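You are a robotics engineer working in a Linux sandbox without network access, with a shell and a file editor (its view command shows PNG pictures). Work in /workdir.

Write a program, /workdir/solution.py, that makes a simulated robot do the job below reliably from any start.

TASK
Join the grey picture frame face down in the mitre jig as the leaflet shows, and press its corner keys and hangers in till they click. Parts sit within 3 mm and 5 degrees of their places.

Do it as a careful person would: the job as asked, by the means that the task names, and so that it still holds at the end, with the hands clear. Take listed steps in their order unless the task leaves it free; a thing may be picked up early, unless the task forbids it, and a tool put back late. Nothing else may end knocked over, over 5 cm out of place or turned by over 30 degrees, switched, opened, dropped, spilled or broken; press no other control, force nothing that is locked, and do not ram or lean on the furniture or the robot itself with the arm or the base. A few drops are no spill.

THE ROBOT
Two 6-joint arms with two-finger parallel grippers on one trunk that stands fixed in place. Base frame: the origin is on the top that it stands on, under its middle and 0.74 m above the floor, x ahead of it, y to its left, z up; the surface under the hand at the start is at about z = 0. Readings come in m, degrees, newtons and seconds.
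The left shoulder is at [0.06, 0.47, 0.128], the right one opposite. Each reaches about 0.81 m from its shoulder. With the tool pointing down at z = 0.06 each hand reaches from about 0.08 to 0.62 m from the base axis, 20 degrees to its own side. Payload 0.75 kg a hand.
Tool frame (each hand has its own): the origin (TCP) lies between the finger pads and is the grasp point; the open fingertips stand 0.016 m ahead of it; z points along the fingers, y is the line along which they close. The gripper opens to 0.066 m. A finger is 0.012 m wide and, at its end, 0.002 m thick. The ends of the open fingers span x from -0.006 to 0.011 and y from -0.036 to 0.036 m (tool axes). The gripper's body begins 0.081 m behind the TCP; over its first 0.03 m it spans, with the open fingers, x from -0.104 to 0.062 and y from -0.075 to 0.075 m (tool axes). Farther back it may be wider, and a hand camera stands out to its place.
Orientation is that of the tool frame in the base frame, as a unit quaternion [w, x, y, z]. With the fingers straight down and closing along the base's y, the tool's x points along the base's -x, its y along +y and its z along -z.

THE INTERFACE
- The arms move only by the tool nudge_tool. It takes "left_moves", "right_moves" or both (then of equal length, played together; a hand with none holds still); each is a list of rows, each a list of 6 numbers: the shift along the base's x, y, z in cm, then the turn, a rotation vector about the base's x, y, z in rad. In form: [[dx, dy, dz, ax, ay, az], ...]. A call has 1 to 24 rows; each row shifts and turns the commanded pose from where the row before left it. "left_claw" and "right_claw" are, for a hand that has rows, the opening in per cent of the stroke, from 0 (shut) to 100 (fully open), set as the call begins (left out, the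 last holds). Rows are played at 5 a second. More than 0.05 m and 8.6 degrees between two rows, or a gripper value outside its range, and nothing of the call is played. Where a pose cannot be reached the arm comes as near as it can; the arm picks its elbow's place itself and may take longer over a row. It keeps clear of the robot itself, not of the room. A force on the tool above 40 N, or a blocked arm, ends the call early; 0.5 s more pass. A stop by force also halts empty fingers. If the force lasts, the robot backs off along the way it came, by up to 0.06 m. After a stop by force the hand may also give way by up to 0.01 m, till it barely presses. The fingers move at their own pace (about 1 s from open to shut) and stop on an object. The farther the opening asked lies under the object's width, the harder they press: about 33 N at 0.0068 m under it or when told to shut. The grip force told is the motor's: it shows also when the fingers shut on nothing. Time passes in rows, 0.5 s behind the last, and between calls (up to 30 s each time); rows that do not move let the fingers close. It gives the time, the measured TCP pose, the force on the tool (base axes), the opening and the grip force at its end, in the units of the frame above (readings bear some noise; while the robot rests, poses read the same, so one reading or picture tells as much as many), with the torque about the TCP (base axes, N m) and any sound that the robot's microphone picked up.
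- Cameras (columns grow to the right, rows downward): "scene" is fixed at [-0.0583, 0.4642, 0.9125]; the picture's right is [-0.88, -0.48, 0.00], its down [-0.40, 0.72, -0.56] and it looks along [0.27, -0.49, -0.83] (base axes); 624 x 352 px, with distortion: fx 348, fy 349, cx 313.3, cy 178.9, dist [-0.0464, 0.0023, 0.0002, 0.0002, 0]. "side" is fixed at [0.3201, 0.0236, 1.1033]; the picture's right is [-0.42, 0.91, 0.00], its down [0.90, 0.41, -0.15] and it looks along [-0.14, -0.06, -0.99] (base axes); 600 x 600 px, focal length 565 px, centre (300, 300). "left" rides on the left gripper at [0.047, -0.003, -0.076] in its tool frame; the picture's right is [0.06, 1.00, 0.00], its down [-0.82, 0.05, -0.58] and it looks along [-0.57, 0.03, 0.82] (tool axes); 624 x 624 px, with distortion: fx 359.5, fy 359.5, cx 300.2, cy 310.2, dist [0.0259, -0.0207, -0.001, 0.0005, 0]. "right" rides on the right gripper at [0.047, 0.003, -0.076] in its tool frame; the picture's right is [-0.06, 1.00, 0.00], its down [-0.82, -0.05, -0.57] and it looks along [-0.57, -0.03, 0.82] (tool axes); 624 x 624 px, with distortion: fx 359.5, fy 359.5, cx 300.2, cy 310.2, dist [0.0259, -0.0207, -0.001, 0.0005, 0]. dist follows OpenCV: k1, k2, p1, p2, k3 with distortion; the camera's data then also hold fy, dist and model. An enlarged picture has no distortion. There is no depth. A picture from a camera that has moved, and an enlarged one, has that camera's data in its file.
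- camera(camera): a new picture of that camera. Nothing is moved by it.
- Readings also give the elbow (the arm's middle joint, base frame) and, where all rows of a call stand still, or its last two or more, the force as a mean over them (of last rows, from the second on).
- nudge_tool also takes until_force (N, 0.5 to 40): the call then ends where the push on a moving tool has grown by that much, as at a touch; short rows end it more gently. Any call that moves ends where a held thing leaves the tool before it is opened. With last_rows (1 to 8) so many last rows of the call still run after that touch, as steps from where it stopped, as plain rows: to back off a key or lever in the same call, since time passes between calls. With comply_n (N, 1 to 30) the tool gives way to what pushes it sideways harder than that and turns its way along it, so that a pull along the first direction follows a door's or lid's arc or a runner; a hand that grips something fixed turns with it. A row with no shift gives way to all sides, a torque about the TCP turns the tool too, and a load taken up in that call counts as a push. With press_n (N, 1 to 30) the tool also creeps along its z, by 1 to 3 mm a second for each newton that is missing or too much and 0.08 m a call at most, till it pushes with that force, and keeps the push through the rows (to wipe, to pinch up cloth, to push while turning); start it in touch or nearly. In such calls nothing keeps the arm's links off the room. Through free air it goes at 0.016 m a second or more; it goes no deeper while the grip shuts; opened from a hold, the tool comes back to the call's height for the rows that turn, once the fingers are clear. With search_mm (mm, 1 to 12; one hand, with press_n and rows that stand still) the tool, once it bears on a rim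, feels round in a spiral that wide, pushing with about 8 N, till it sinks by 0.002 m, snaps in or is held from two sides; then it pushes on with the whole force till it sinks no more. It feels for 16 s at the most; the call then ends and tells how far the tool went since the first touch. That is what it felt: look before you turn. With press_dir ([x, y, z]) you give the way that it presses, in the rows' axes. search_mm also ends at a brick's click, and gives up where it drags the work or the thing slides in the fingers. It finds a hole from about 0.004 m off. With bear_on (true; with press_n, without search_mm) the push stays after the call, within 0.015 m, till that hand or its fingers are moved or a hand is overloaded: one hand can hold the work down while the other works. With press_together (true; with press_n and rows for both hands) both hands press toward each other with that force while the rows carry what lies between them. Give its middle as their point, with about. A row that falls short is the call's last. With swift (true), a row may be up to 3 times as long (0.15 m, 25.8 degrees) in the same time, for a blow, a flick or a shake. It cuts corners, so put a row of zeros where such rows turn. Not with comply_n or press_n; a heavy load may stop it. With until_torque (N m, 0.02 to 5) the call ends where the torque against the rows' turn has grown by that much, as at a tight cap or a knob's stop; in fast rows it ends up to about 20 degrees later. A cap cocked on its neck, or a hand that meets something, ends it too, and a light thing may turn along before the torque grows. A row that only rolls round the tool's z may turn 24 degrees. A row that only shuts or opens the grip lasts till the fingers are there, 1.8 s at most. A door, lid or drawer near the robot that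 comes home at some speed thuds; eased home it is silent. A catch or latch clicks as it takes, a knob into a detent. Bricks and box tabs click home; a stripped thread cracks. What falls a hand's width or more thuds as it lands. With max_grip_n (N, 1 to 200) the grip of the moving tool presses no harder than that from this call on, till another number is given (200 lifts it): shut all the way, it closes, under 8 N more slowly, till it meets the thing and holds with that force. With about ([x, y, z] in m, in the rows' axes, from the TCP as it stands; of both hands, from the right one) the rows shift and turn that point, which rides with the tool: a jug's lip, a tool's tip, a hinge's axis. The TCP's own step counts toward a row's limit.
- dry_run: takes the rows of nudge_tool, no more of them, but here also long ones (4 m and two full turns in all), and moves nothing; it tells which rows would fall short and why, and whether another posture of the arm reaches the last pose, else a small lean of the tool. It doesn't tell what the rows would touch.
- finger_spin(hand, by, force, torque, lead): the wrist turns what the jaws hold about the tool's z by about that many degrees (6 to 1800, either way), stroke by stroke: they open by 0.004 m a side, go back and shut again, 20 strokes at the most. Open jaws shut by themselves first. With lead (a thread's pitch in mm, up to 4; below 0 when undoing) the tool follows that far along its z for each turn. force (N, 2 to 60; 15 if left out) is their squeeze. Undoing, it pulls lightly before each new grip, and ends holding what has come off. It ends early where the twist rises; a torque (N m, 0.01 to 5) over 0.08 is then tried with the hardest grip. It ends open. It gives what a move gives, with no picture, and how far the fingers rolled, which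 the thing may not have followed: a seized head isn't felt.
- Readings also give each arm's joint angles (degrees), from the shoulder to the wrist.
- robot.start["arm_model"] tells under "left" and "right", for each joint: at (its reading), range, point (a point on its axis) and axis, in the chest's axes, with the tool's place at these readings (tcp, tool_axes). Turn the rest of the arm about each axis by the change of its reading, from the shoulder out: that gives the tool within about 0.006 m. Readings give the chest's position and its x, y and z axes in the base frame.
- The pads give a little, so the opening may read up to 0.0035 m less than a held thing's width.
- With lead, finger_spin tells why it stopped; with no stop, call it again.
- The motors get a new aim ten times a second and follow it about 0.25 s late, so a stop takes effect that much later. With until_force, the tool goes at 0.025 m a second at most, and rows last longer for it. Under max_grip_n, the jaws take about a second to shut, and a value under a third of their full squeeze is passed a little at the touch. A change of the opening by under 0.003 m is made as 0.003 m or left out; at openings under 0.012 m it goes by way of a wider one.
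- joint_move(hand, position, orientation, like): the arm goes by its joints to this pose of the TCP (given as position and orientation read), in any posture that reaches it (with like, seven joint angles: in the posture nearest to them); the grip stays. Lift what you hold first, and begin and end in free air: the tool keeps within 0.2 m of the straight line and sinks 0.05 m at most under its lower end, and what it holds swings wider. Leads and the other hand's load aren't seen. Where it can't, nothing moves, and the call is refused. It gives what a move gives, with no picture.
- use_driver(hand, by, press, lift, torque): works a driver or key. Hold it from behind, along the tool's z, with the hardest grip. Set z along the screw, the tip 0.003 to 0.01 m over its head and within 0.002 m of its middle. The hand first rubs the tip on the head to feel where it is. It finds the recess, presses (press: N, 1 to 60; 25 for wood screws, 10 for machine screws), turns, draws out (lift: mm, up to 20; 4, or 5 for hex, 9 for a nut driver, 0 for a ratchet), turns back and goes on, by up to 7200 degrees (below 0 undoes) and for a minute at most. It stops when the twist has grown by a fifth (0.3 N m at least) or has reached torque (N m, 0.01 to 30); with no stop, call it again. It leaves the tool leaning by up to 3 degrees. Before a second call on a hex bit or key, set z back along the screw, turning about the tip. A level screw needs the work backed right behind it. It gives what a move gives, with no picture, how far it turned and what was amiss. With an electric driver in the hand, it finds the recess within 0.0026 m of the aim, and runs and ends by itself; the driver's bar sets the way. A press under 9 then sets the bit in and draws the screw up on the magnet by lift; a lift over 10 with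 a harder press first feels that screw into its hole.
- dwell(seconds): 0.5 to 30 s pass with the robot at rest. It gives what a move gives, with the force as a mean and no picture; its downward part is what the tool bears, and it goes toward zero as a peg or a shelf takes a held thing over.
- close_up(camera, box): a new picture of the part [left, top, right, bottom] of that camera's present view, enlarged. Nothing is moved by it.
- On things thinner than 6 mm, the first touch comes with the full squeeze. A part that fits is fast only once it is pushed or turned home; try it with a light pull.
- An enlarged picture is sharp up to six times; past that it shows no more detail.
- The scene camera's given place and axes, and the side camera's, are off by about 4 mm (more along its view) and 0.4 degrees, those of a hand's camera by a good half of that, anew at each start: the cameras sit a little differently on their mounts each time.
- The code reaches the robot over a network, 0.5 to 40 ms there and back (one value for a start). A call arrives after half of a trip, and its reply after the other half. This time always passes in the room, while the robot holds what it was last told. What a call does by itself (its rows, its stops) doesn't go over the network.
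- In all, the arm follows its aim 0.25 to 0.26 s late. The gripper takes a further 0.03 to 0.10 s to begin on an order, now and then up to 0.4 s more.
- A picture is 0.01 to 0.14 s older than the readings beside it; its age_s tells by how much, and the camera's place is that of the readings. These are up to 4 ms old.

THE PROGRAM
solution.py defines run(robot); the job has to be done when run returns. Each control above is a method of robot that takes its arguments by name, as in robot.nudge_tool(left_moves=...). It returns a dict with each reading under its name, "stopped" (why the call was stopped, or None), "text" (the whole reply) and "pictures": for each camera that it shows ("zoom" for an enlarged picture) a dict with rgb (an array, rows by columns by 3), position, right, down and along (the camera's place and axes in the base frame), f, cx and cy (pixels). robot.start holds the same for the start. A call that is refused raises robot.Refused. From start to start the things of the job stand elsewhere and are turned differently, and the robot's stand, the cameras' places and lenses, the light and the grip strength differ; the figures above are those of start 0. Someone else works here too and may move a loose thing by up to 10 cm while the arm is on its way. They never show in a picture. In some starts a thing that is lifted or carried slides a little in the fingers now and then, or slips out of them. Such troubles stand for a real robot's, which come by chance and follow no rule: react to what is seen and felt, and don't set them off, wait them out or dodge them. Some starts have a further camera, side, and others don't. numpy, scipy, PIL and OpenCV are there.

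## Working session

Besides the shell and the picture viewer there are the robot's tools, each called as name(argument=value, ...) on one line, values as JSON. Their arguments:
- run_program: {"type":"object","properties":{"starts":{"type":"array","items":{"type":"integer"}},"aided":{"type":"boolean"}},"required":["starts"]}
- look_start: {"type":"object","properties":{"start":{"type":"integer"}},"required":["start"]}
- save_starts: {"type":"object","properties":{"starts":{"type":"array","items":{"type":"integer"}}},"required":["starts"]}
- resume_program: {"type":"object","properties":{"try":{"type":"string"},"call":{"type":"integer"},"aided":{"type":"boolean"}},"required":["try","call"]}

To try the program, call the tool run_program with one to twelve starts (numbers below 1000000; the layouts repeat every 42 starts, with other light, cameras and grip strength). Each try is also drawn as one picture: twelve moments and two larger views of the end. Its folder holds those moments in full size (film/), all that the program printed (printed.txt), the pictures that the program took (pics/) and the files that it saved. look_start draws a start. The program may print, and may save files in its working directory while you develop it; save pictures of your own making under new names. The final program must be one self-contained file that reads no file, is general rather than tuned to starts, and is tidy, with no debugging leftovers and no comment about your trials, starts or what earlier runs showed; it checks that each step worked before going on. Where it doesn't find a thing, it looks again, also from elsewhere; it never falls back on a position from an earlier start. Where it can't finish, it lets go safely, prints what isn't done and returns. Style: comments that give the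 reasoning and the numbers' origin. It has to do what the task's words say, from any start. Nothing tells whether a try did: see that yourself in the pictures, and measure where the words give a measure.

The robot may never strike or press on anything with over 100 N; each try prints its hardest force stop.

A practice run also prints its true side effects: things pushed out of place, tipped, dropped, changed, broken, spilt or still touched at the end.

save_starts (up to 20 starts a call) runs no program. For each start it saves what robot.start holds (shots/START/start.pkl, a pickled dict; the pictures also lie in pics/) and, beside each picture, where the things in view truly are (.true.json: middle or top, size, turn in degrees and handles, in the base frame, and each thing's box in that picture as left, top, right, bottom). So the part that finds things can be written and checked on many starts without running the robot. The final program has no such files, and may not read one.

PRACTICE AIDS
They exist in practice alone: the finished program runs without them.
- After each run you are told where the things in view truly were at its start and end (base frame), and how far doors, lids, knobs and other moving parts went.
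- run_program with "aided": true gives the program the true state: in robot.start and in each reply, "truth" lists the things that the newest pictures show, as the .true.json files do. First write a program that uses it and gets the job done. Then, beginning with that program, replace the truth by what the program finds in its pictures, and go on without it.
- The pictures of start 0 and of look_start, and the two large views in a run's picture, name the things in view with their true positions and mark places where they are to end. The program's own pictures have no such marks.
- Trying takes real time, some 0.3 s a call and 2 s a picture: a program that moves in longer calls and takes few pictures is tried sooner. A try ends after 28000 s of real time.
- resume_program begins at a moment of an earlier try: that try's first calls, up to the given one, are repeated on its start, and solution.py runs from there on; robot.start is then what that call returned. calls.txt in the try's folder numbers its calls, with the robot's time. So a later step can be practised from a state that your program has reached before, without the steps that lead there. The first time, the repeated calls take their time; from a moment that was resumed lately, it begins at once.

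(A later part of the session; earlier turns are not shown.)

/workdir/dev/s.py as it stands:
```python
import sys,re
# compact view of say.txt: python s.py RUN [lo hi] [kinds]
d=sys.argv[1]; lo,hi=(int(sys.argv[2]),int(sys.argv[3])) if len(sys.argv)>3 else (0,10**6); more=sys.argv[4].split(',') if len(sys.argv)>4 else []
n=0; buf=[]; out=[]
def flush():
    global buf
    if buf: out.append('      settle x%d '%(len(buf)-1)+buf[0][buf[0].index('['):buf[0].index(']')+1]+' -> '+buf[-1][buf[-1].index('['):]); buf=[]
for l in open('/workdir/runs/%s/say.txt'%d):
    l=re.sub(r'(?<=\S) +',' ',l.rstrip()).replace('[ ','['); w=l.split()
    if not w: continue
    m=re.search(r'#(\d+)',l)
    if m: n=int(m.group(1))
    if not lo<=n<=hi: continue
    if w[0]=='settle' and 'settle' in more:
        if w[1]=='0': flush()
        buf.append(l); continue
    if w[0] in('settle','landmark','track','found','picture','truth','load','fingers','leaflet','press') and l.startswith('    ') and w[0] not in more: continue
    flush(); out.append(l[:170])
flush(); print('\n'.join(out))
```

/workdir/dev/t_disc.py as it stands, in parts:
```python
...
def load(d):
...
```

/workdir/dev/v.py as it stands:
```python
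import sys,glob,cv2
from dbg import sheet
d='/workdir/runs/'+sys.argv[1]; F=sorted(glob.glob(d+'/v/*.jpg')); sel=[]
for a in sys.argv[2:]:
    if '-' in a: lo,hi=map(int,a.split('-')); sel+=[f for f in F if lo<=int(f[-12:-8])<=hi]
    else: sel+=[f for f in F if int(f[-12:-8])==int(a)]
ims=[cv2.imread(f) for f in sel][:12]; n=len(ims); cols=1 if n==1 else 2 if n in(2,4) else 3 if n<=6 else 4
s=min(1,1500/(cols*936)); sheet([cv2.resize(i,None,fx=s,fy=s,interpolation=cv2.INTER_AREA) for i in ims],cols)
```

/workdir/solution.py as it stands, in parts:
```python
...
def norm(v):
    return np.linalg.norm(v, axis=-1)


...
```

View /workdir/dev/m.png

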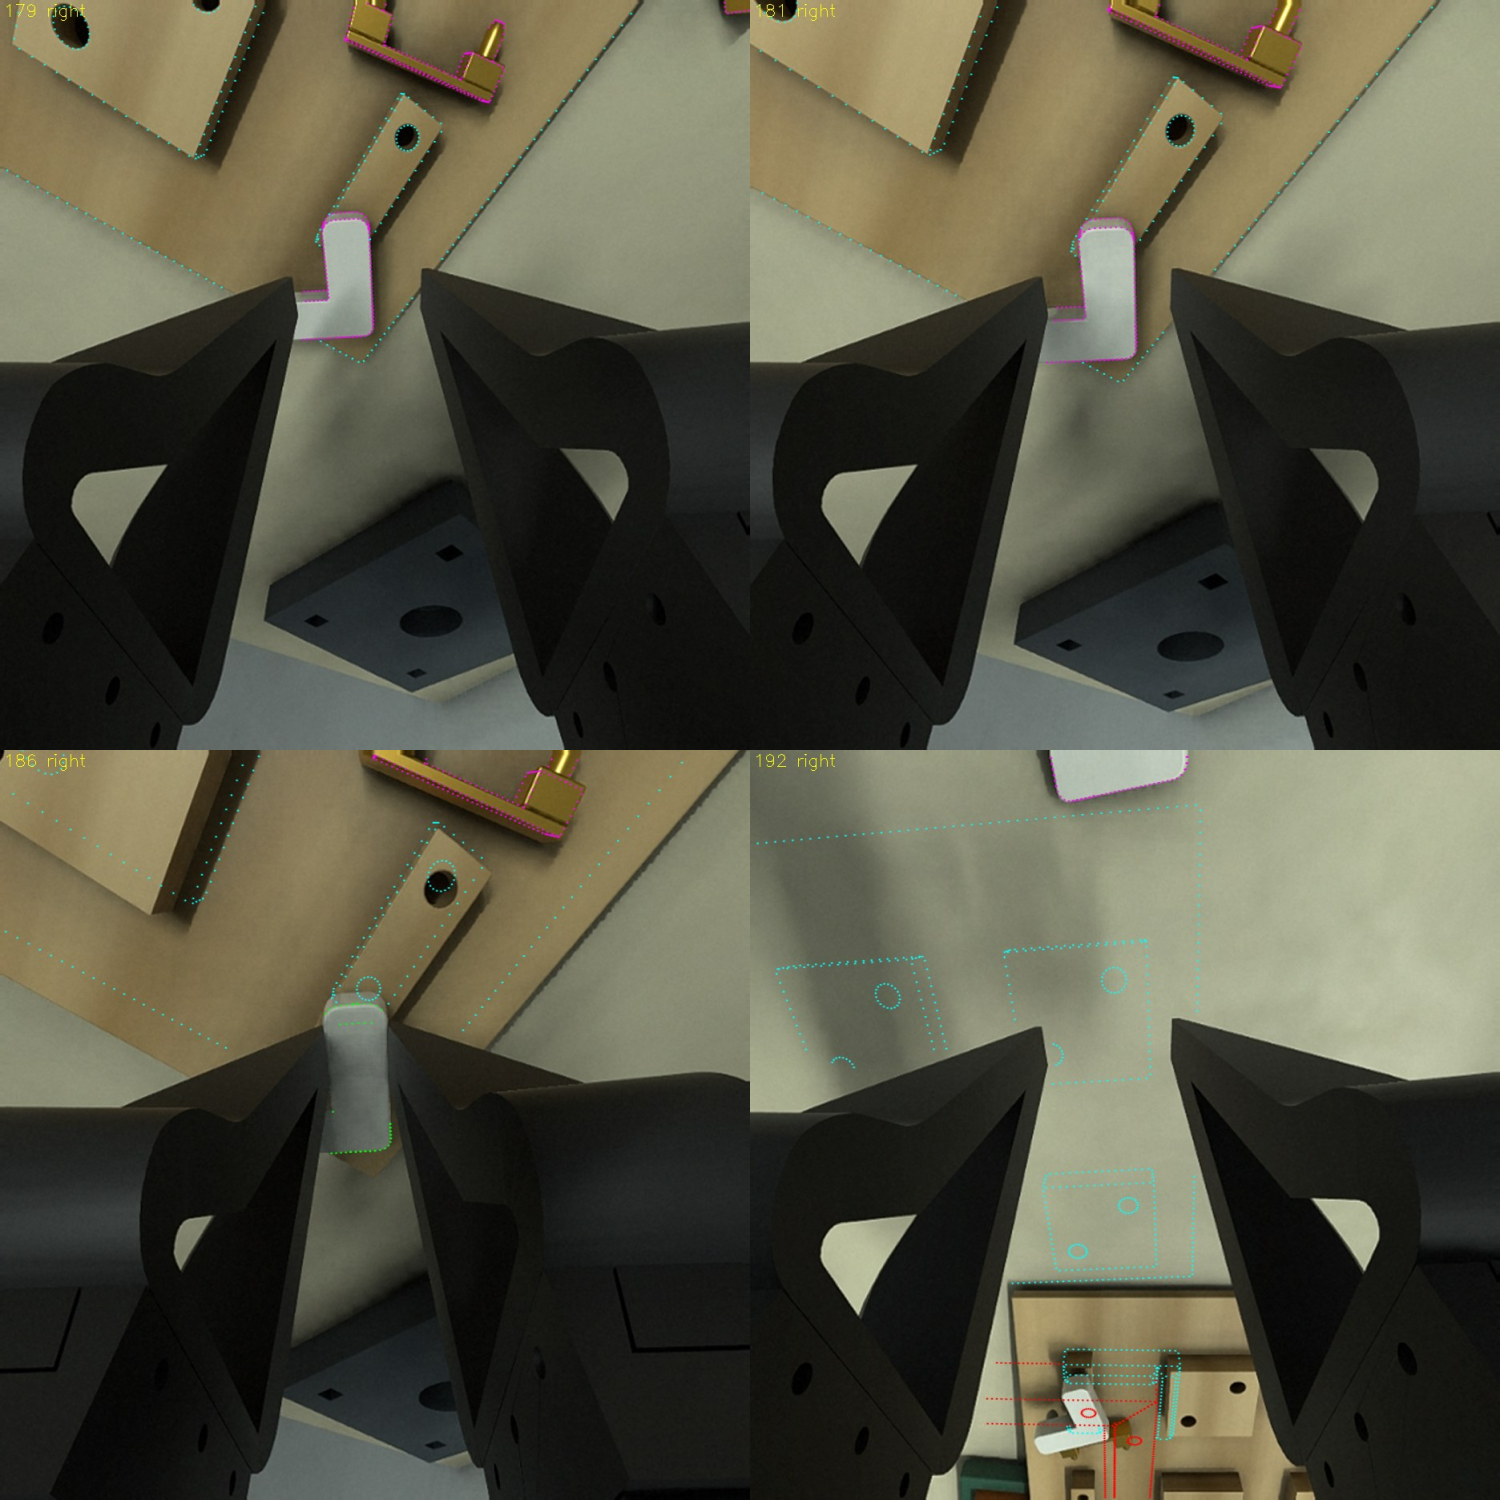

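```bash
cd /workdir; ls shots | tr '\n' ' '; ls shots/2 shots/2/pics; python - <<'E'
import json,glob,numpy as np,os
def R(a): a=np.radians(a); return np.array([[np.cos(a),-np.sin(a)],[np.sin(a),np.cos(a)]])
KB=[(x,y) for x in (8,-72) for y in (57.5,-38)]; HB=[(80.5,55),(80.5,-40)]
holes=[('K',(x+s,y+s)) for x,y in KB for s in (12.5,-12.5)]+[('H',(x,y+s)) for x,y in HB for s in (16,-16)]
for s in sorted(int(x) for x in os.listdir('shots') if x.isdigit()):
    things={}
    for f in glob.glob(f'shots/{s}/**/*.true.json',recursive=True):
        d=json.load(open(f)); d=d if isinstance(d,list) else d.get('things',d)
        for t in d: things[(t['name'],tuple(t['centre']))]=t
    b=[t for t in things.values() if t['name']=='fittings board']
    if not b: print(s,'no board'); continue
    b=b[0]; out=[]; nk=0
    for t in things.values():
        if t['name'] in('corner key','bridge hanger'):
            nk+=1
            pins=[(12.5,-12.5),(-12.5,12.5)] if 'key' in t['name'] else [(16,0),(-16,0)]
            for p in pins:
                w=np.array(t['centre'][:2])*1000+R(t['yaw'])@p-np.array(b['centre'][:2])*1000
                l=R(-(b['yaw']+90))@w
                for k,h in holes:
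                    if np.hypot(*(l-h))<3.5 and t['tilt']<30 and ('key' in t['name'])!=(k=='K'): out.append((t['name'],k,round(float(np.hypot(*(l-h))),1),t['centre'][2],t['tilt']))
    if out or nk<6: print(s,nk,out)
E
```

```text
0 1 10 11 12 13 14 15 16 17 18 19 2 20 21 22 23 24 25 26 27 28 29 3 30 31 32 33 34 35 36 37 38 39 4 40 41 42 43 44 45 46 47 48 49 5 50 51 52 53 54 55 56 57 58 59 6 7 8 9 shots/2:
pics
start.pkl

shots/2/pics:
000_left.json
000_left.png
000_left.true.json
000_right.json
000_right.png
000_right.true.json
000_scene.json
000_scene.png
000_scene.true.json
000_side.json
000_side.png
000_side.true.json
2 6 [('corner key', 'H', 0.7, 0.018, 0)]
44 6 [('corner key', 'H', 0.7, 0.018, 0)]
```

```bash
cd /workdir; python dev/s.py 022_start0 195 910 | cut -c1-130 | grep -v "^  pick.*cost -" | head -150
```

```text
  to far right corner key [377.4 -141.8 34.0] [0.0 0.0 91.0] left 0.0 335
  inserted [0.9 6.0 3.4]
  released False [357.1 -122.6 40.1]
== stage #212 t=290 wall 317 ['far right corner key', 'far left corner key', 'near left corner key']
  pick corner key [357.1 -122.6 40.1] cost 0.9 1 7 0
  gripped 12.8
  to near left corner key [201.2 87.0 34.0] [0.0 0.0 -89.0] left 0.0 335
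  inserted [1.2 6.8 4.9]
  inserted [6.3 5.3 9.1]
  inserted [3.1 3.2 1.6]
TROUBLE the near left corner key does not find its holes
== stage #270 t=356 wall 437 ['far right corner key', 'far left corner key', 'near left corner key']
  to rest [150.8 -150.5 8.7] [0.0 0.0 180.0] left 4.3 351
TROUBLE the corner key is not where it was
== stage #281 t=372 wall 457 ['far right corner key', 'far left corner key', 'near left corner key']
  hunt corner key [132.5 -169.4 17.4] 4
  pick corner key [135.7 -171.3 -1.4] cost 0.5 1 15 0
  pick corner key [133.3 -171.3 8.8] cost 0.6 1 5 0
  gripped 12.8
  to rest [148.5 -30.7 8.7] [0.0 0.0 180.0] left 4.3 335
  released False [132.2 -48.2 6.9]
== stage #305 t=403 wall 487 ['far right corner key', 'far left corner key', 'near left corner key']
  pick corner key [247.8 -394.0 13.4] cost 0.5 1 15 0
  gripped 12.8
  to far right corner key [376.5 -142.2 34.0] [0.0 0.0 90.9] left 0.0 327
  inserted [0.6 3.2 1.4]
  released True [358.1 -122.1 37.3]
== stage #336 t=440 wall 524 ['far right corner key', 'far left corner key', 'near left corner key']
  press far right corner key right 5 0.1
      #344 {'heard': 'snap'} None
  pressed True False [0.6 2.0 2.0]
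== stage #347 t=454 wall 542 ['far left corner key', 'near left corner key']
  pick corner key [132.2 -48.2 6.9] cost 0.7 0 5 0
  gripped 12.8
  to far left corner key [372.8 89.9 34.0] [-0.0 -0.0 -179.1] left 0.0 326
  inserted [0.5 3.5 1.8]
  released True [354.0 69.9 37.2]
== stage #370 t=484 wall 571 ['far left corner key', 'near left corner key']
  press far left corner key left 5 0.2
      #379 {'heard': 'snap'} None
  pressed True False [0.4 1.0 1.6]
== stage #382 t=499 wall 591 ['near left corner key']
  pick corner key [446.6 -227.2 8.8] cost 0.8 1 7 0
  gripped 12.8
  to near left corner key [200.8 87.0 34.0] [0.0 0.0 -89.1] left 0.0 345
  inserted [4.3 10.2 4.5]
  inserted [5.1 7.2 2.0]
  inserted [6.3 13.7 13.4]
TROUBLE the near left corner key does not find its holes
== stage #450 t=576 wall 723 ['near left corner key']
  to rest [261.6 -0.3 22.7] [0.0 0.0 -60.0] left 5.0 345
  FORGET corner key [289.7 -6.0 37.7] 0.32/-0.00/1.00
TROUBLE the corner key is not where it was
== stage #460 t=589 wall 740 ['near left corner key']
  hunt corner key [247.1 -394.9 15.7] 7
  hunt corner key [289.7 -6.0 37.7] 6
  pick corner key [270.2 25.9 23.7] cost 0.7 0 4 0
  gripped 12.8
  to near left corner key [200.6 87.2 34.0] [0.0 0.0 -89.1] left 0.0 337
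  inserted [0.7 5.1 3.2]
  released True [220.3 67.6 38.8]
== stage #492 t=637 wall 790 ['near left corner key']
  press near left corner key left 4 0.1
      #501 {'heard': 'snap'} None
  pressed True False [2.7 -1.2 6.3]
== stage #504 t=652 wall 806 ['near left corner key']
  pick corner key [221.4 66.6 33.2] cost 0.9 0 4 0
== stage #506 t=655 wall 810 ['far hanger', 'left hanger']
  pick hanger [329.8 -393.4 9.2] cost 3.4 1 19 0
  pick hanger [329.3 -391.1 10.1] cost 4.0 1 21 0
  pick hanger [329.4 -391.1 9.9] cost 2.9 1 21 0
  gripped 41.2
  to rest [130.0 -129.9 4.8] [69.3 -69.3 -69.3] left 7.9 820
  released False [129.4 -130.4 2.9]
== stage #529 t=693 wall 850 ['far hanger', 'left hanger']
  pick hanger [129.4 -130.4 2.9] cost 5.3 1 23 0
  pick hanger [129.8 -130.4 2.9] cost 7.0 1 23 0
  gripped 41.2
  to rest [132.7 -290.0 4.8] [29.6 -110.4 -110.4] left 7.9 760
  released False [133.3 -290.2 4.3]
== stage #551 t=718 wall 877 ['far hanger', 'left hanger']
  pick hanger [111.1 -221.2 3.4] cost 6.1 1 23 0
  pick hanger [112.4 -222.1 2.4] cost 8.2 1 37 0
  pick hanger [112.1 -222.6 3.6] cost 4.1 1 23 0
  gripped 41.2
  to rest [130.0 -130.2 4.8] [69.3 -69.3 -69.3] left 7.9 776
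  released False [128.2 -129.6 3.0]
== stage #574 t=745 wall 904 ['far hanger', 'left hanger']
  pick hanger [128.2 -129.6 3.0] cost 3.8 1 23 0
  pick hanger [128.7 -129.7 2.3] cost 7.7 1 23 0
  gripped 41.2
  to far hanger [367.5 -26.4 34.0] [0.0 0.0 90.9] left 0.0 744
  inserted [0.8 2.2 8.0]
  released False [367.4 -28.0 34.6]
== stage #600 t=777 wall 942 ['far hanger', 'left hanger']
  pick hanger [367.4 -28.0 34.6] cost 1.1 1 8 0
  pick hanger [365.4 -27.8 36.1] cost 0.2 1 8 0
  gripped 41.2
  to left hanger [286.7 81.2 34.0] [-0.0 -0.0 -179.1] left 0.0 816
  inserted [1.4 5.7 2.1]
  released False [288.7 54.1 15.0]
== stage #631 t=822 wall 995 ['far hanger', 'left hanger']
  pick hanger [133.9 -290.6 3.4] cost 5.0 1 23 0
  pick hanger [133.6 -290.3 3.6] cost 8.3 1 37 0
  pick hanger [132.9 -290.6 5.4] cost 4.1 1 23 0
  gripped 41.2
  to rest [131.3 -210.3 4.8] [52.4 -90.7 -90.7] left 7.8 812
  released False [131.5 -210.3 4.3]
== stage #656 t=855 wall 1024 ['far hanger', 'left hanger']
  pick hanger [131.5 -210.3 4.3] cost 4.7 1 23 0
  pick hanger [131.4 -210.2 4.4] cost 3.7 1 23 0
  gripped 41.2
  to far hanger [367.4 -26.5 34.0] [0.0 0.0 90.9] left 0.0 804
  inserted [2.3 3.2 0.3]
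  FORGET hanger [366.6 -25.7 36.5] 0.49/0.00/0.87
TROUBLE the hanger is not where it was
== stage #681 t=885 wall 1056 ['far hanger', 'left hanger']
  hunt hanger [366.6 -25.7 36.5] 3
  pick hanger [317.5 -23.0 25.0] cost 12.3 0 88 0
  pick hanger [316.8 -22.8 22.8] cost 11.6 0 88 0
  gripped 41.2
  to rest [362.9 313.3 10.8] [-0.0 -127.3 127.3] left 8.1 832
  released False [361.7 313.8 10.8]
== stage #706 t=928 wall 1099 ['far hanger', 'left hanger']
  pick hanger [361.7 313.8 10.8] cost 4.1 0 124 0
  pick hanger [361.6 315.1 10.2] cost 3.2 0 124 0
  gripped 41.2
  to far hanger [367.2 -26.1 34.0] [0.0 0.0 -89.0] left 0.0 792
  inserted [0.5 7.2 13.1]
  inserted [5.8 3.1 1.9]
  inserted [2.6 7.1 24.6]
TROUBLE the far hanger does not find its holes
== stage #751 t=980 wall 1168 ['far hanger', 'left hanger']
  to far hanger [367.2 -26.1 34.0] [0.0 0.0 -89.0] left 0.0 868
  inserted [1.4 10.0 15.1]
  inserted [8.7 2.8 12.2]
  inserted [0.2 2.6 6.2]
  released False [368.3 -26.0 35.0]
== stage #789 t=1016 wall 1219 ['far hanger', 'left hanger']
  pick hanger [368.3 -26.0 35.0] cost 1.1 1 137 0
  pick hanger [365.7 -26.4 35.9] cost 0.2 1 137 0
  gripped 41.2
  to far hanger [367.1 -26.0 34.0] [0.0 0.0 -89.0] left 0.0 872
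  inserted [8.2 -1.3 6.3]
  inserted [1.4 5.6 6.6]
  released False [361.0 -26.4 34.8]
== stage #828 t=1065 wall 1273 ['far hanger', 'left hanger']
  pick hanger [361.0 -26.4 34.8] cost 0.8 0 1 0
  pick hanger [360.9 -29.2 33.8] cost 0.0 0 1 0
  gripped 41.2
```

```bash
cd /workdir; python dev/s.py 022_start0 195 270 settle,truth,load | grep -v "truth .*moulding" | cut -c1-165 | head -70; cd dev; python v.py 022_start0 205-270
```

```text
      truth LOAD corner key [406.0 -399.0 40.0] 142.0 17 err [7.6 3.6 -3.3] dyaw 1.0 tilt 18.2
  to far right corner key [377.4 -141.8 34.0] [0.0 0.0 91.0] left 0.0 335
    load 0.85 59 [0.4 3.1 4.5 -7.2 -0.6 0.4]
      truth LOAD corner key [357.0 -126.0 58.0] 91.0 7 err [2.3 0.8 -0.1] dyaw 0.6 tilt 7.5
      settle x2 [0.1 3.1 -11.1 7.4 0.6 -2.4] -> [0.3 0.1 -0.3 -0.2 0.1 0.1] 0.6 [-2.7 -1.6 1.4]
    load 0.86 59 [-0.1 -0.2 -0.6 -0.1 -0.3 -0.4]
      truth LOAD corner key [356.0 -126.0 47.0] 88.0 2 err [1.7 0.7 -0.8] dyaw 0.6 tilt 0.5
      settle x0 [0.3 0.3 -1.3 -0.1 0.5 -0.1] -> [0.3 0.3 -1.3 -0.1 0.5 -0.1] 0.0 [-2.7 -1.6 1.4]
      settle x2 [0.2 0.3 -8.8 -0.1 0.5 -0.1] -> [0.1 0.2 -2.7 0.3 0.2 -0.0] 0.0 [4.5 2.7 8.8]
    load 0.91 59 [0.0 -0.2 0.8 -1.2 0.1 0.1]
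      truth LOAD corner key [356.0 -126.0 41.0] 88.0 1 err [1.9 1.0 -0.6] dyaw 0.6 tilt 1.5
  inserted [0.9 6.0 3.4]
      truth corner key [356.0 -126.0 41.0] 88.0 1 err [1.9 1.0 -0.9] dyaw 1.0 tilt 1.7
  released False [357.1 -122.6 40.1]
== stage #212 t=290 wall 317 ['far right corner key', 'far left corner key', 'near left corner key']
  pick corner key [357.1 -122.6 40.1] cost 0.9 1 7 0
      truth corner key [356.0 -126.0 41.0] 88.0 1 err [1.4 1.0 -0.0] dyaw 1.4 tilt 1.5
  pick corner key [356.6 -122.6 41.0] cost -0.2 1 7 0
      settle x1 [4.2 -1.0 20.1 0.6 1.2 -0.3] -> [0.1 -0.1 0.5 0.1 0.0 -0.0] 0.3 [2.1 4.2 5.0]
      truth corner key [356.0 -126.0 41.0] 88.0 1 err [1.5 1.4 0.6] dyaw 1.2 tilt 1.8
      settle x2 [4.5 -0.2 16.9 0.0 0.4 0.1] -> [0.7 0.7 -0.6 -0.3 -0.1 -0.2] 0.9 [0.8 -0.4 4.7]
  gripped 12.8
    load 0.83 53 [0.5 -0.2 1.0 -0.1 0.1 0.3]
      truth LOAD corner key [355.0 -126.0 68.0] 88.0 2 err [1.4 1.8 0.4] dyaw 1.3 tilt 1.9
  to near left corner key [201.2 87.0 34.0] [0.0 0.0 -89.0] left 0.0 335
    load 0.79 53 [-0.1 -0.1 0.2 0.1 0.4 0.2]
      truth LOAD corner key [222.0 69.0 59.0] -90.0 2 err [-1.3 -3.7 0.7] dyaw 1.1 tilt 0.5
      settle x2 [1.3 0.7 -14.0 0.4 -0.3 -0.1] -> [-0.6 -0.0 1.5 0.4 -0.1 0.2] 0.6 [-0.4 2.3 2.3]
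    load 0.80 51 [0.3 0.1 0.2 0.0 -0.5 -0.2]
      truth LOAD corner key [223.0 67.0 44.0] -90.0 2 err [-1.6 -4.0 0.7] dyaw 0.7 tilt 0.5
      settle x1 [-1.7 0.2 -0.3 0.4 0.4 1.0] -> [-0.5 -0.3 0.2 -0.0 0.2 -0.2] 0.3 [1.5 3.0 4.4]
      settle x2 [-0.6 -0.3 -7.3 -0.0 0.2 -0.2] -> [-0.2 -0.8 -3.2 -0.2 -1.2 0.2] 0.0 [1.2 3.0 11.9]
    load 0.81 59 [0.9 0.9 -0.6 1.6 -2.2 -1.4]
      truth LOAD corner key [224.0 68.0 39.0] -90.0 1 err [-1.4 -5.1 2.0] dyaw 0.1 tilt 2.0
  inserted [1.2 6.8 4.9]
    load 0.82 59 [-0.6 -0.1 -0.2 -0.5 0.5 0.2]
      truth LOAD corner key [224.0 66.0 47.0] -91.0 1 err [-1.4 -3.5 1.1] dyaw 1.3 tilt 1.5
      settle x8 [-3.0 -0.7 -2.1 -1.2 0.9 0.7] -> [-0.7 -1.0 1.1 0.1 0.1 -0.1] 6.3 [-6.8 -25.9 3.1]
    load 0.84 61 [-0.6 0.4 -1.0 1.0 -0.2 -0.6]
      truth LOAD corner key [224.0 68.0 44.0] -90.0 0 err [-1.1 -3.0 0.3] dyaw 0.4 tilt 1.0
      settle x8 [-0.4 -1.0 0.2 -0.9 0.4 0.5] -> [0.0 -1.1 0.2 -0.3 0.1 0.0] 4.9 [-0.4 -16.9 6.7]
      settle x2 [0.0 -1.1 -7.3 -0.3 0.1 0.0] -> [0.9 -1.0 -5.6 -0.3 -1.2 -0.0] 0.0 [4.6 -3.9 16.8]
    load 0.59 63 [-3.7 -0.1 -6.2 1.7 -7.6 -1.1]
      truth LOAD corner key [224.0 69.0 42.0] -90.0 4 err [-2.1 0.7 -2.4] dyaw -0.3 tilt 6.7
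  inserted [6.3 5.3 9.1]
    load 0.84 63 [5.9 0.5 3.4 -0.6 1.8 1.3]
      truth LOAD corner key [223.0 68.0 47.0] -90.0 4 err [-2.4 -3.5 0.8] dyaw 1.2 tilt 4.9
      settle x1 [-1.0 1.2 -1.8 -1.1 4.8 -0.2] -> [-0.7 0.2 -1.4 -0.2 0.4 0.2] 0.8 [6.7 7.3 -0.3]
    load 0.69 55 [-5.0 -1.0 -3.3 -2.5 3.6 0.2]
      truth LOAD corner key [223.0 69.0 46.0] -90.0 2 err [-2.5 0.9 -4.1] dyaw 0.9 tilt 4.0
      settle x5 [4.4 1.2 2.8 2.3 -3.3 -0.0] -> [2.1 1.3 -0.1 0.2 -0.2 -0.2] 9.1 [-5.6 -10.7 -1.2]
      settle x2 [4.6 2.3 -8.0 0.1 -0.7 -0.7] -> [3.6 -0.2 -0.4 -0.2 -1.6 -0.5] 0.0 [3.9 4.7 7.7]
    load 0.44 90 [-6.3 0.0 -3.4 0.9 5.9 -4.5]
    load 0.45 79 [1.4 1.1 0.1 3.6 -9.9 -6.1]
      truth LOAD corner key [224.0 68.0 42.0] -89.0 4 err [-2.1 0.7 -4.5] dyaw 0.4 tilt 1.6
  inserted [3.1 3.2 1.6]
    load 0.54 65 [3.2 -0.2 0.9 -0.4 -11.8 3.3]
      truth LOAD corner key [224.0 69.0 46.0] -89.0 3 err [-1.4 -1.0 0.6] dyaw 4.1 tilt 10.3
TROUBLE the near left corner key does not find its holes
== stage #270 t=356 wall 437 ['far right corner key', 'far left corner key', 'near left corner key']
  to rest [150.8 -150.5 8.7] [0.0 0.0 180.0] left 4.3 351
    load 0.56 74 [-2.2 1.1 -1.7 1.7 -14.9 -4.3]
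```

View /workdir/dev/m.png

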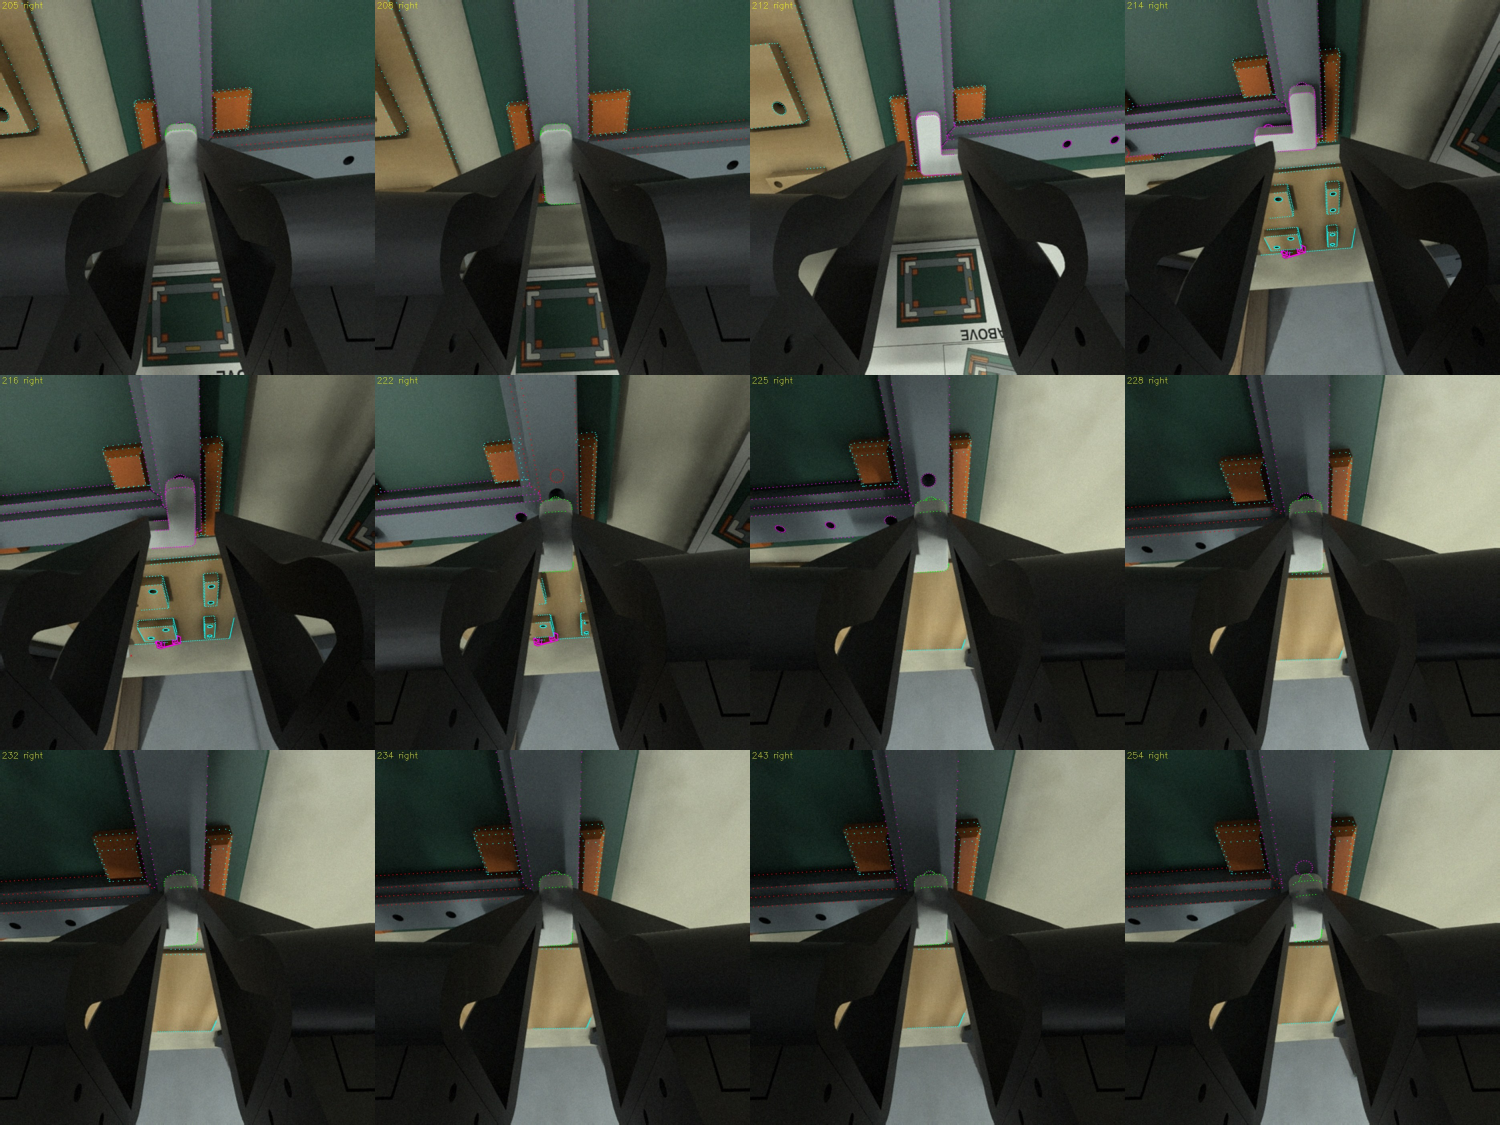

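```bash
cd /workdir; python dev/s.py 022_start0 575 682 settle,truth,load | grep -v "truth .*\(moulding\|key\)" | cut -c1-165 | grep -v "^  pick" | awk 'NR>8' | head -75; cd dev; python v.py 022_start0 578-604 620-631
```

```text
    load 0.85 163 [0.1 0.1 0.0 0.3 0.3 -0.8]
      truth LOAD bridge hanger [369.0 -30.0 53.0] 89.0 2 err [-0.2 0.2 -0.2] dyaw 1.1 tilt 1.2
      settle x2 [0.2 -0.8 -7.5 -0.8 -0.9 0.8] -> [0.0 0.2 -0.5 0.1 0.3 0.1] 0.7 [0.0 -0.1 2.7]
    load 0.83 158 [0.0 0.1 -0.0 -0.9 0.0 0.3]
      truth LOAD bridge hanger [370.0 -30.0 46.0] 90.0 1 err [-0.3 0.3 -0.1] dyaw 1.0 tilt 1.0
      settle x3 [0.1 0.1 -1.9 1.0 0.3 -0.2] -> [0.4 0.4 -0.6 -0.3 -0.1 -0.0] 1.8 [-2.3 -5.7 0.8]
      settle x2 [0.4 0.4 -8.1 -0.3 -0.1 -0.0] -> [0.7 -1.2 0.0 -0.8 -0.5 0.0] 0.0 [-1.5 -2.1 2.9]
    load 0.71 139 [-0.0 -0.1 -0.7 7.1 -0.0 -0.0]
      truth LOAD bridge hanger [368.0 -31.0 37.0] 90.0 3 err [0.3 0.2 -1.3] dyaw 0.7 tilt 8.0
  inserted [0.8 2.2 8.0]
      truth bridge hanger [369.0 -31.0 36.0] 91.0 0 err [-0.0 0.8 -1.4] dyaw -0.7 tilt 12.9
  released False [367.4 -28.0 34.6]
== stage #600 t=777 wall 942 ['far hanger', 'left hanger']
      truth bridge hanger [369.0 -31.0 36.0] 91.0 0 err [-2.0 0.9 0.1] dyaw 2.1 tilt 13.6
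      settle x1 [-3.1 -0.4 18.9 -2.5 0.2 -3.2] -> [0.9 0.4 -0.3 -0.1 0.2 -0.2] 0.5 [-11.1 -18.0 -2.9]
      truth bridge hanger [369.0 -31.0 36.0] 91.0 0 err [-2.7 0.8 -0.7] dyaw 2.6 tilt 15.8
      settle x3 [-2.0 -0.8 18.2 -1.3 -1.6 -0.9] -> [0.9 -0.4 -0.9 1.0 -0.3 -0.1] 1.0 [-0.4 -1.8 0.5]
  gripped 41.2
    load 0.95 69 [0.9 -0.6 2.4 2.8 -3.6 1.3]
      truth LOAD bridge hanger [368.0 -32.0 64.0] 92.0 1 err [-2.6 1.5 0.3] dyaw 1.7 tilt 17.5
  to left hanger [286.7 81.2 34.0] [-0.0 -0.0 -179.1] left 0.0 816
    load 0.88 72 [-0.5 -0.2 -3.9 -1.1 0.3 -0.5]
      truth LOAD bridge hanger [291.0 84.0 59.0] 180.0 18 err [-1.5 -2.4 -3.2] dyaw 0.5 tilt 1.7
      settle x1 [1.5 3.2 -8.9 1.6 -0.2 0.2] -> [-0.8 -0.3 0.5 0.3 0.4 -0.1] 0.4 [1.0 1.7 3.6]
    load 0.90 64 [-0.4 -0.3 0.8 -1.6 1.4 0.3]
      truth LOAD bridge hanger [289.0 81.0 50.0] 180.0 17 err [-1.6 -2.3 -3.0] dyaw 1.1 tilt 2.2
      settle x7 [-0.5 0.2 -2.2 2.0 -0.9 -0.3] -> [-0.5 -0.0 0.4 -0.2 0.1 -0.0] 3.7 [-4.1 -8.9 0.5]
      settle x2 [-0.5 -0.1 -7.1 -0.2 0.1 -0.0] -> [0.7 1.9 -2.6 0.8 -0.5 -0.2] 0.0 [3.4 5.5 7.3]
    load 0.90 62 [-0.1 0.0 0.1 -0.1 1.4 0.1]
      truth LOAD bridge hanger [291.0 83.0 43.0] 180.0 16 err [-2.2 -2.6 -2.9] dyaw 1.0 tilt 2.1
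  inserted [1.4 5.7 2.1]
  released False [288.7 54.1 15.0]
== stage #631 t=822 wall 995 ['far hanger', 'left hanger']
      truth bridge hanger [130.0 -289.0 5.0] -151.0 90 err [5.1 -3.6 -1.4] dyaw 1.3 tilt 93.7
      truth bridge hanger [130.0 -289.0 5.0] -151.0 90 err [4.5 -3.9 0.4] dyaw 0.4 tilt 91.9
      truth bridge hanger [130.0 -289.0 5.0] -151.0 90 err [5.0 -3.3 -0.9] dyaw 1.2 tilt 93.9
      settle x1 [-14.1 -1.8 14.5 3.0 1.8 1.3] -> [0.4 0.2 -0.3 0.2 0.1 0.2] 0.3 [0.1 3.0 6.0]
      truth bridge hanger [130.0 -289.0 5.0] -151.0 90 err [4.9 -3.5 -0.2] dyaw 1.3 tilt 96.3
      settle x4 [-10.6 1.2 13.6 -1.3 2.5 -1.1] -> [-1.7 0.3 0.1 0.1 -0.5 0.5] 3.7 [3.0 -13.2 10.7]
  gripped 41.2
    load 0.80 164 [-0.0 -0.3 1.6 -7.2 0.1 1.2]
      truth LOAD bridge hanger [126.0 -288.0 28.0] -152.0 89 err [4.2 -2.2 0.4] dyaw 1.4 tilt 88.9
  to rest [131.3 -210.3 4.8] [52.4 -90.7 -90.7] left 7.8 812
    load 0.79 164 [-0.0 0.2 0.0 -0.5 -0.4 0.7]
      truth LOAD bridge hanger [128.0 -208.0 28.0] -121.0 90 err [3.0 -3.2 -0.2] dyaw 0.5 tilt 89.4
      settle x1 [0.2 2.5 -12.9 0.6 0.1 0.5] -> [0.9 0.8 0.1 0.1 -0.0 0.0] 0.6 [0.0 4.5 5.3]
      settle x1 [0.9 0.8 -10.4 0.1 -0.0 0.0] -> [0.4 0.3 -1.0 0.2 0.0 -0.0] 0.0 [-1.4 3.9 8.1]
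      truth bridge hanger [129.0 -209.0 5.0] -121.0 90 err [4.1 -3.6 -0.7] dyaw 1.5 tilt 97.1
  released False [131.5 -210.3 4.3]
== stage #656 t=855 wall 1024 ['far hanger', 'left hanger']
      truth bridge hanger [129.0 -209.0 5.0] -121.0 90 err [4.0 -3.4 -0.6] dyaw 1.8 tilt 97.1
      settle x1 [-15.4 -0.2 13.0 0.1 0.1 -0.1] -> [-0.3 -0.2 1.2 -0.1 0.1 -0.2] 0.6 [-0.1 3.7 5.2]
      truth bridge hanger [129.0 -209.0 5.0] -121.0 90 err [4.4 -4.4 0.3] dyaw 1.4 tilt 99.9
      settle x2 [-11.1 -0.7 14.2 -0.1 3.0 0.1] -> [-0.9 -0.6 -0.5 -0.2 -0.0 -0.3] 1.6 [2.6 -7.8 4.8]
  gripped 41.2
    load 0.79 158 [-0.0 -0.8 0.5 -10.2 -0.5 0.0]
      truth LOAD bridge hanger [129.0 -209.0 30.0] -120.0 90 err [2.4 -3.0 -0.0] dyaw 0.6 tilt 89.9
  to far hanger [367.4 -26.5 34.0] [0.0 0.0 90.9] left 0.0 804
    load 0.66 143 [0.2 -0.7 -2.4 20.8 0.6 -3.8]
      truth LOAD bridge hanger [369.0 -29.0 58.0] 89.0 1 err [1.0 0.5 -3.1] dyaw -2.0 tilt 20.9
      settle x3 [-1.2 -3.2 -9.7 -20.9 -0.7 4.3] -> [0.2 0.6 -0.5 -0.2 0.1 -0.1] 0.9 [-3.6 -12.1 2.9]
    load 0.65 188 [2.7 -14.7 0.6 -2.9 -0.7 4.7]
      truth LOAD bridge hanger [367.0 -31.0 48.0] 94.0 20 err [17.3 3.9 -2.2] dyaw 1.9 tilt 2.8
      settle x2 [-0.1 15.4 -0.8 2.6 0.8 -4.9] -> [0.5 0.5 1.6 -0.2 -0.1 -0.3] 1.5 [-3.3 -8.7 2.6]
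      settle x1 [0.5 0.4 -5.9 -0.2 -0.1 -0.3] -> [-0.9 -1.2 -0.1 0.0 0.2 -0.1] 0.0 [-2.2 -11.8 3.2]
    load 0.43 165 [0.8 -5.8 6.0 -38.1 -0.2 2.8]
    load 0.42 160 [-1.1 -38.4 2.0 -80.5 15.1 -15.3]
      truth LOAD bridge hanger [350.0 -30.0 40.0] 89.0 17 err [18.2 2.1 -3.5] dyaw 2.0 tilt 0.0
  inserted [2.3 3.2 0.3]
  FORGET hanger [366.6 -25.7 36.5] 0.49/0.00/0.87
TROUBLE the hanger is not where it was
== stage #681 t=885 wall 1056 ['far hanger', 'left hanger']
  hunt hanger [366.6 -25.7 36.5] 3
```

View /workdir/dev/m.png

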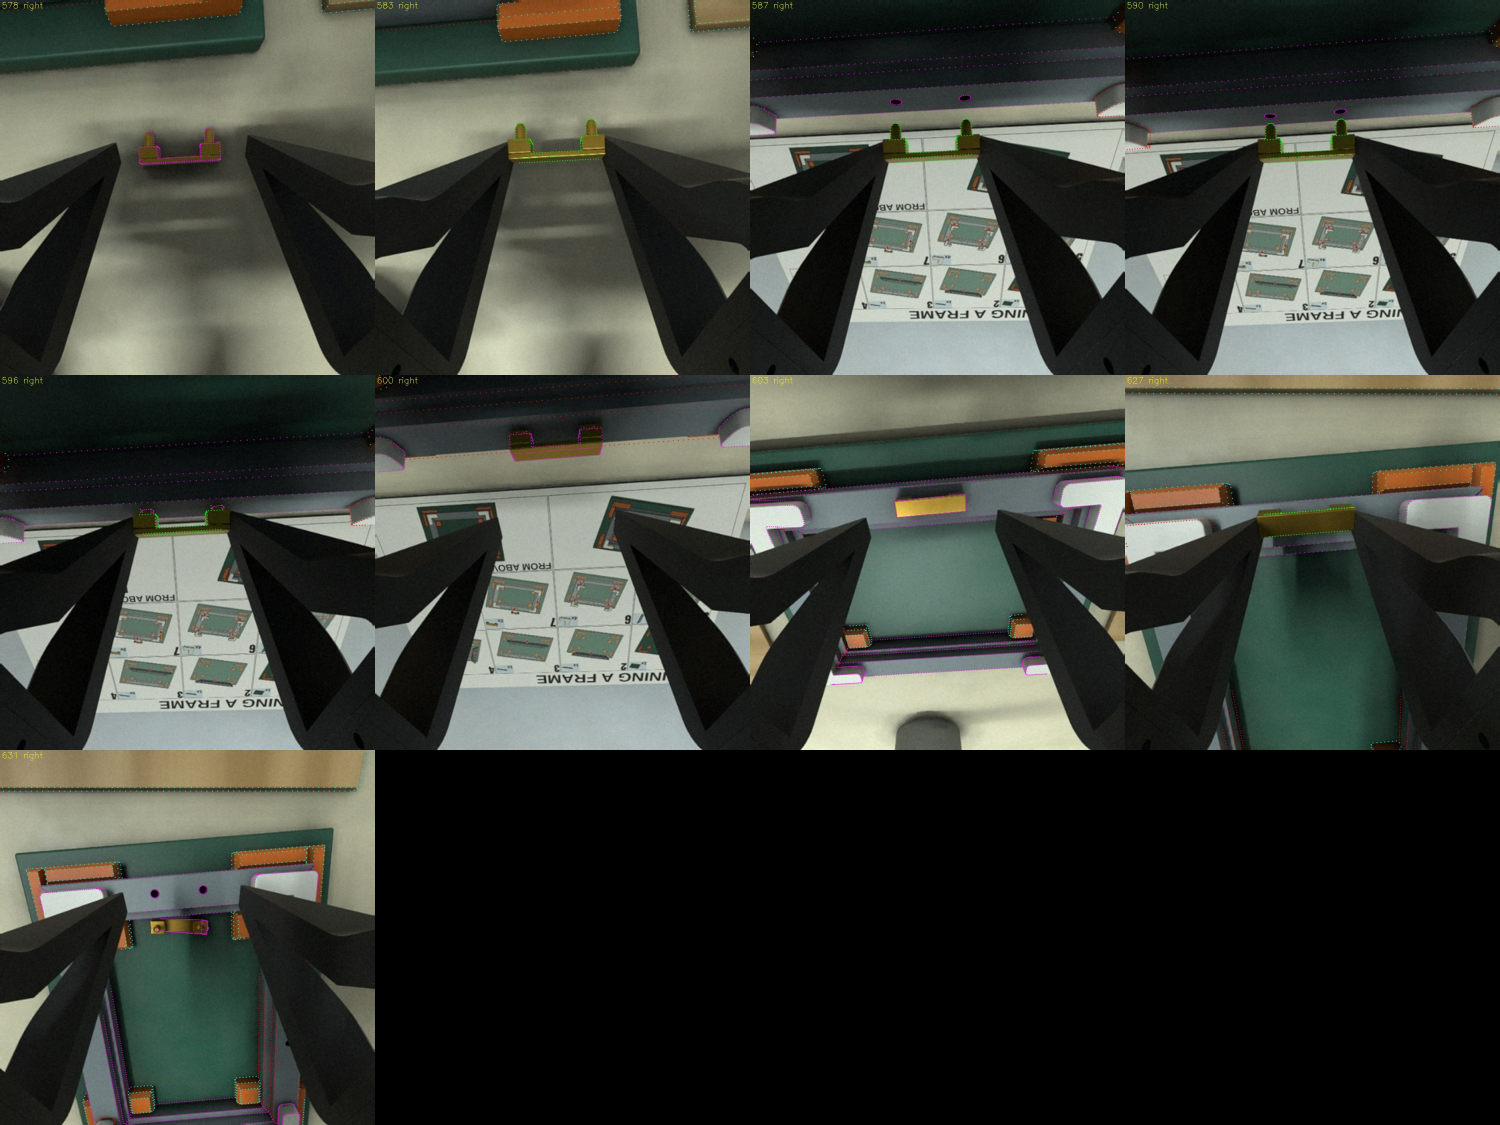

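```bash
cd /workdir; sed -n '203,212p;588,598p' runs/022_start0/calls.txt | cut -c1-110
cat > dev/x_search.py <<'E'
import numpy as np
SIDE='right'; OFF=(0.25,0.1); NAME='corner key'
def run(robot):
    def show(tag,r):
        p=np.array(r[SIDE+'_position']); t=[t for t in r.get('truth',[]) if t['name']==NAME]
        t=min(t,key=lambda t:np.linalg.norm(p-t['centre'])) if t else None
        print(tag,r['time_s'],p*1000,r[SIDE+'_contact_force'],r.get('heard'),r['stopped'],t and (t['centre'],t['yaw'],t['tilt']))
    z=[0.]*6
    r=robot.nudge_tool(**{SIDE+'_moves':[[OFF[0]*1.6,OFF[1]*1.6,0,0,0,0],z,z]}); show('off',r)
    r=robot.nudge_tool(**{SIDE+'_moves':[z]*4},press_n=22,search_mm=4,press_dir=[0,0,-1]); show('search',r)
    print([l for l in r['text'].splitlines() if not l.startswith(('left','right','chest','time'))])
    r=robot.nudge_tool(**{SIDE+'_moves':[z,z]},**{SIDE+'_claw':40 if NAME=='corner key' else 80}); show('open',r)
    r=robot.nudge_tool(**{SIDE+'_moves':[[0,0,2,0,0,0],[0,0,2,0,0,0],z]}); show('up',r)
E
cp dev/x_search.py solution.py
```

```text
203 282.5 s nudge_tool
204 283.6 s nudge_tool
205 283.6 s camera
206 285.0 s nudge_tool
207 286.1 s nudge_tool
208 286.1 s camera
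209 287.5 s nudge_tool
210 288.4 s nudge_tool
211 290.1 s nudge_tool
212 290.1 s camera
588 765.5 s nudge_tool
589 766.7 s nudge_tool
590 766.7 s camera
591 768.0 s nudge_tool
592 769.2 s nudge_tool
593 770.3 s nudge_tool
594 771.4 s nudge_tool
595 772.5 s nudge_tool
596 772.6 s camera
597 774.0 s nudge_tool
598 774.9 s nudge_tool
```

resume_program(try="022_start0", call=205, aided=true)

```text
start 0: the program ran to its end; ended at 296 s after 4 calls; force stops 0; side effects: none; picture: runs/023_start0/film.png
truly, at the start (base frame, m): plain long moulding middle [0.298, 0.246, 0.016], turned -4.0 degrees; plain short moulding middle [0.306, 0.365, 0.016], turned -4.0 degrees; drilled long moulding middle [0.302, 0.306, 0.016], turned -4.0 degrees; drilled short moulding middle [0.293, 0.186, 0.016], turned -4.0 degrees; corner key middle [0.242, -0.395, 0.015], turned 167.0 degrees; corner key middle [0.445, -0.232, 0.009], turned -101.0 degrees; corner key middle [0.3, -0.234, 0.017], turned 79.0 degrees; corner key middle [0.407, -0.399, 0.012], turned 143.0 degrees; bridge hanger middle [0.109, -0.221, 0.005], turned -110.0 degrees; bridge hanger middle [0.324, -0.394, 0.011], turned 27.0 degrees; mitre jig middle [0.29, -0.03, 0.014], turned -90.0 degrees; lantern plinth middle [0.577, -0.508, 0.012], turned -77.0 degrees; fittings board middle [0.31, -0.31, 0.009], turned -90.0 degrees; joining leaflet middle [0.585, -0.044, 0.133], turned -90.0 degrees; moulding board middle [0.3, 0.276, 0.003], turned -94.0 degrees
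truly, at the end (base frame, m): plain long moulding middle [0.214, -0.029, 0.024], turned -90.0 degrees; plain short moulding middle [0.289, -0.135, 0.024], turned 0.0 degrees; drilled long moulding middle [0.366, -0.029, 0.024], turned 90.0 degrees; drilled short moulding middle [0.29, 0.076, 0.024], turned -180.0 degrees; corner key middle [0.242, -0.395, 0.015], turned 167.0 degrees; corner key middle [0.445, -0.232, 0.009], turned -101.0 degrees; corner key middle [0.223, -0.126, 0.036], turned 0.0 degrees; corner key middle [0.356, -0.126, 0.034], turned 89.0 degrees; bridge hanger middle [0.109, -0.221, 0.005], turned -110.0 degrees; bridge hanger middle [0.324, -0.394, 0.011], turned 27.0 degrees; mitre jig middle [0.29, -0.03, 0.014], turned -90.0 degrees; fittings board middle [0.31, -0.31, 0.009], turned -90.0 degrees; joining leaflet middle [0.585, -0.044, 0.133], turned -90.0 degrees; moulding board middle [0.3, 0.276, 0.003], turned -94.0 degrees; lantern plinth middle [0.577, -0.508, 0.012], turned -77.0 degrees
off 284.8 [ 352.5 -142.9   69.7] [-10.7, -9.9, -1.9] None None ([0.358, -0.125, 0.048], 88.0, 2)
search 294.0 [ 350.9 -144.1   55. ] [-3.1, -2.0, -0.4] snap stopped in row 4 (right hand): it sank and bears again, or is held from two sides; the commanded pose is now the measured one ([0.356, -0.126, 0.034], 89.0, 0)
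['the right tool went since the first touch: [-0.0044, -0.0031, -0.0093]', 'heard: snap', 'stopped in row 4 (right hand): it sank and bears again, or is held from two sides; the commanded pose is now the measured one']
open 295.1 [ 350.7 -144.1   55.1] [-2.8, -3.0, -1.8] None None ([0.356, -0.126, 0.034], 89.0, 0)
up 296.2 [ 349.3 -145.1   81.5] [-0.8, -0.8, -7.9] None None ([0.356, -0.126, 0.034], 89.0, 0)
```

```bash
cd /workdir; sed -i "s/^SIDE=.*/SIDE='right'; OFF=(-0.15,0.2); NAME='bridge hanger'/" dev/x_search.py; cp dev/x_search.py solution.py
```

```text
(no output)
```

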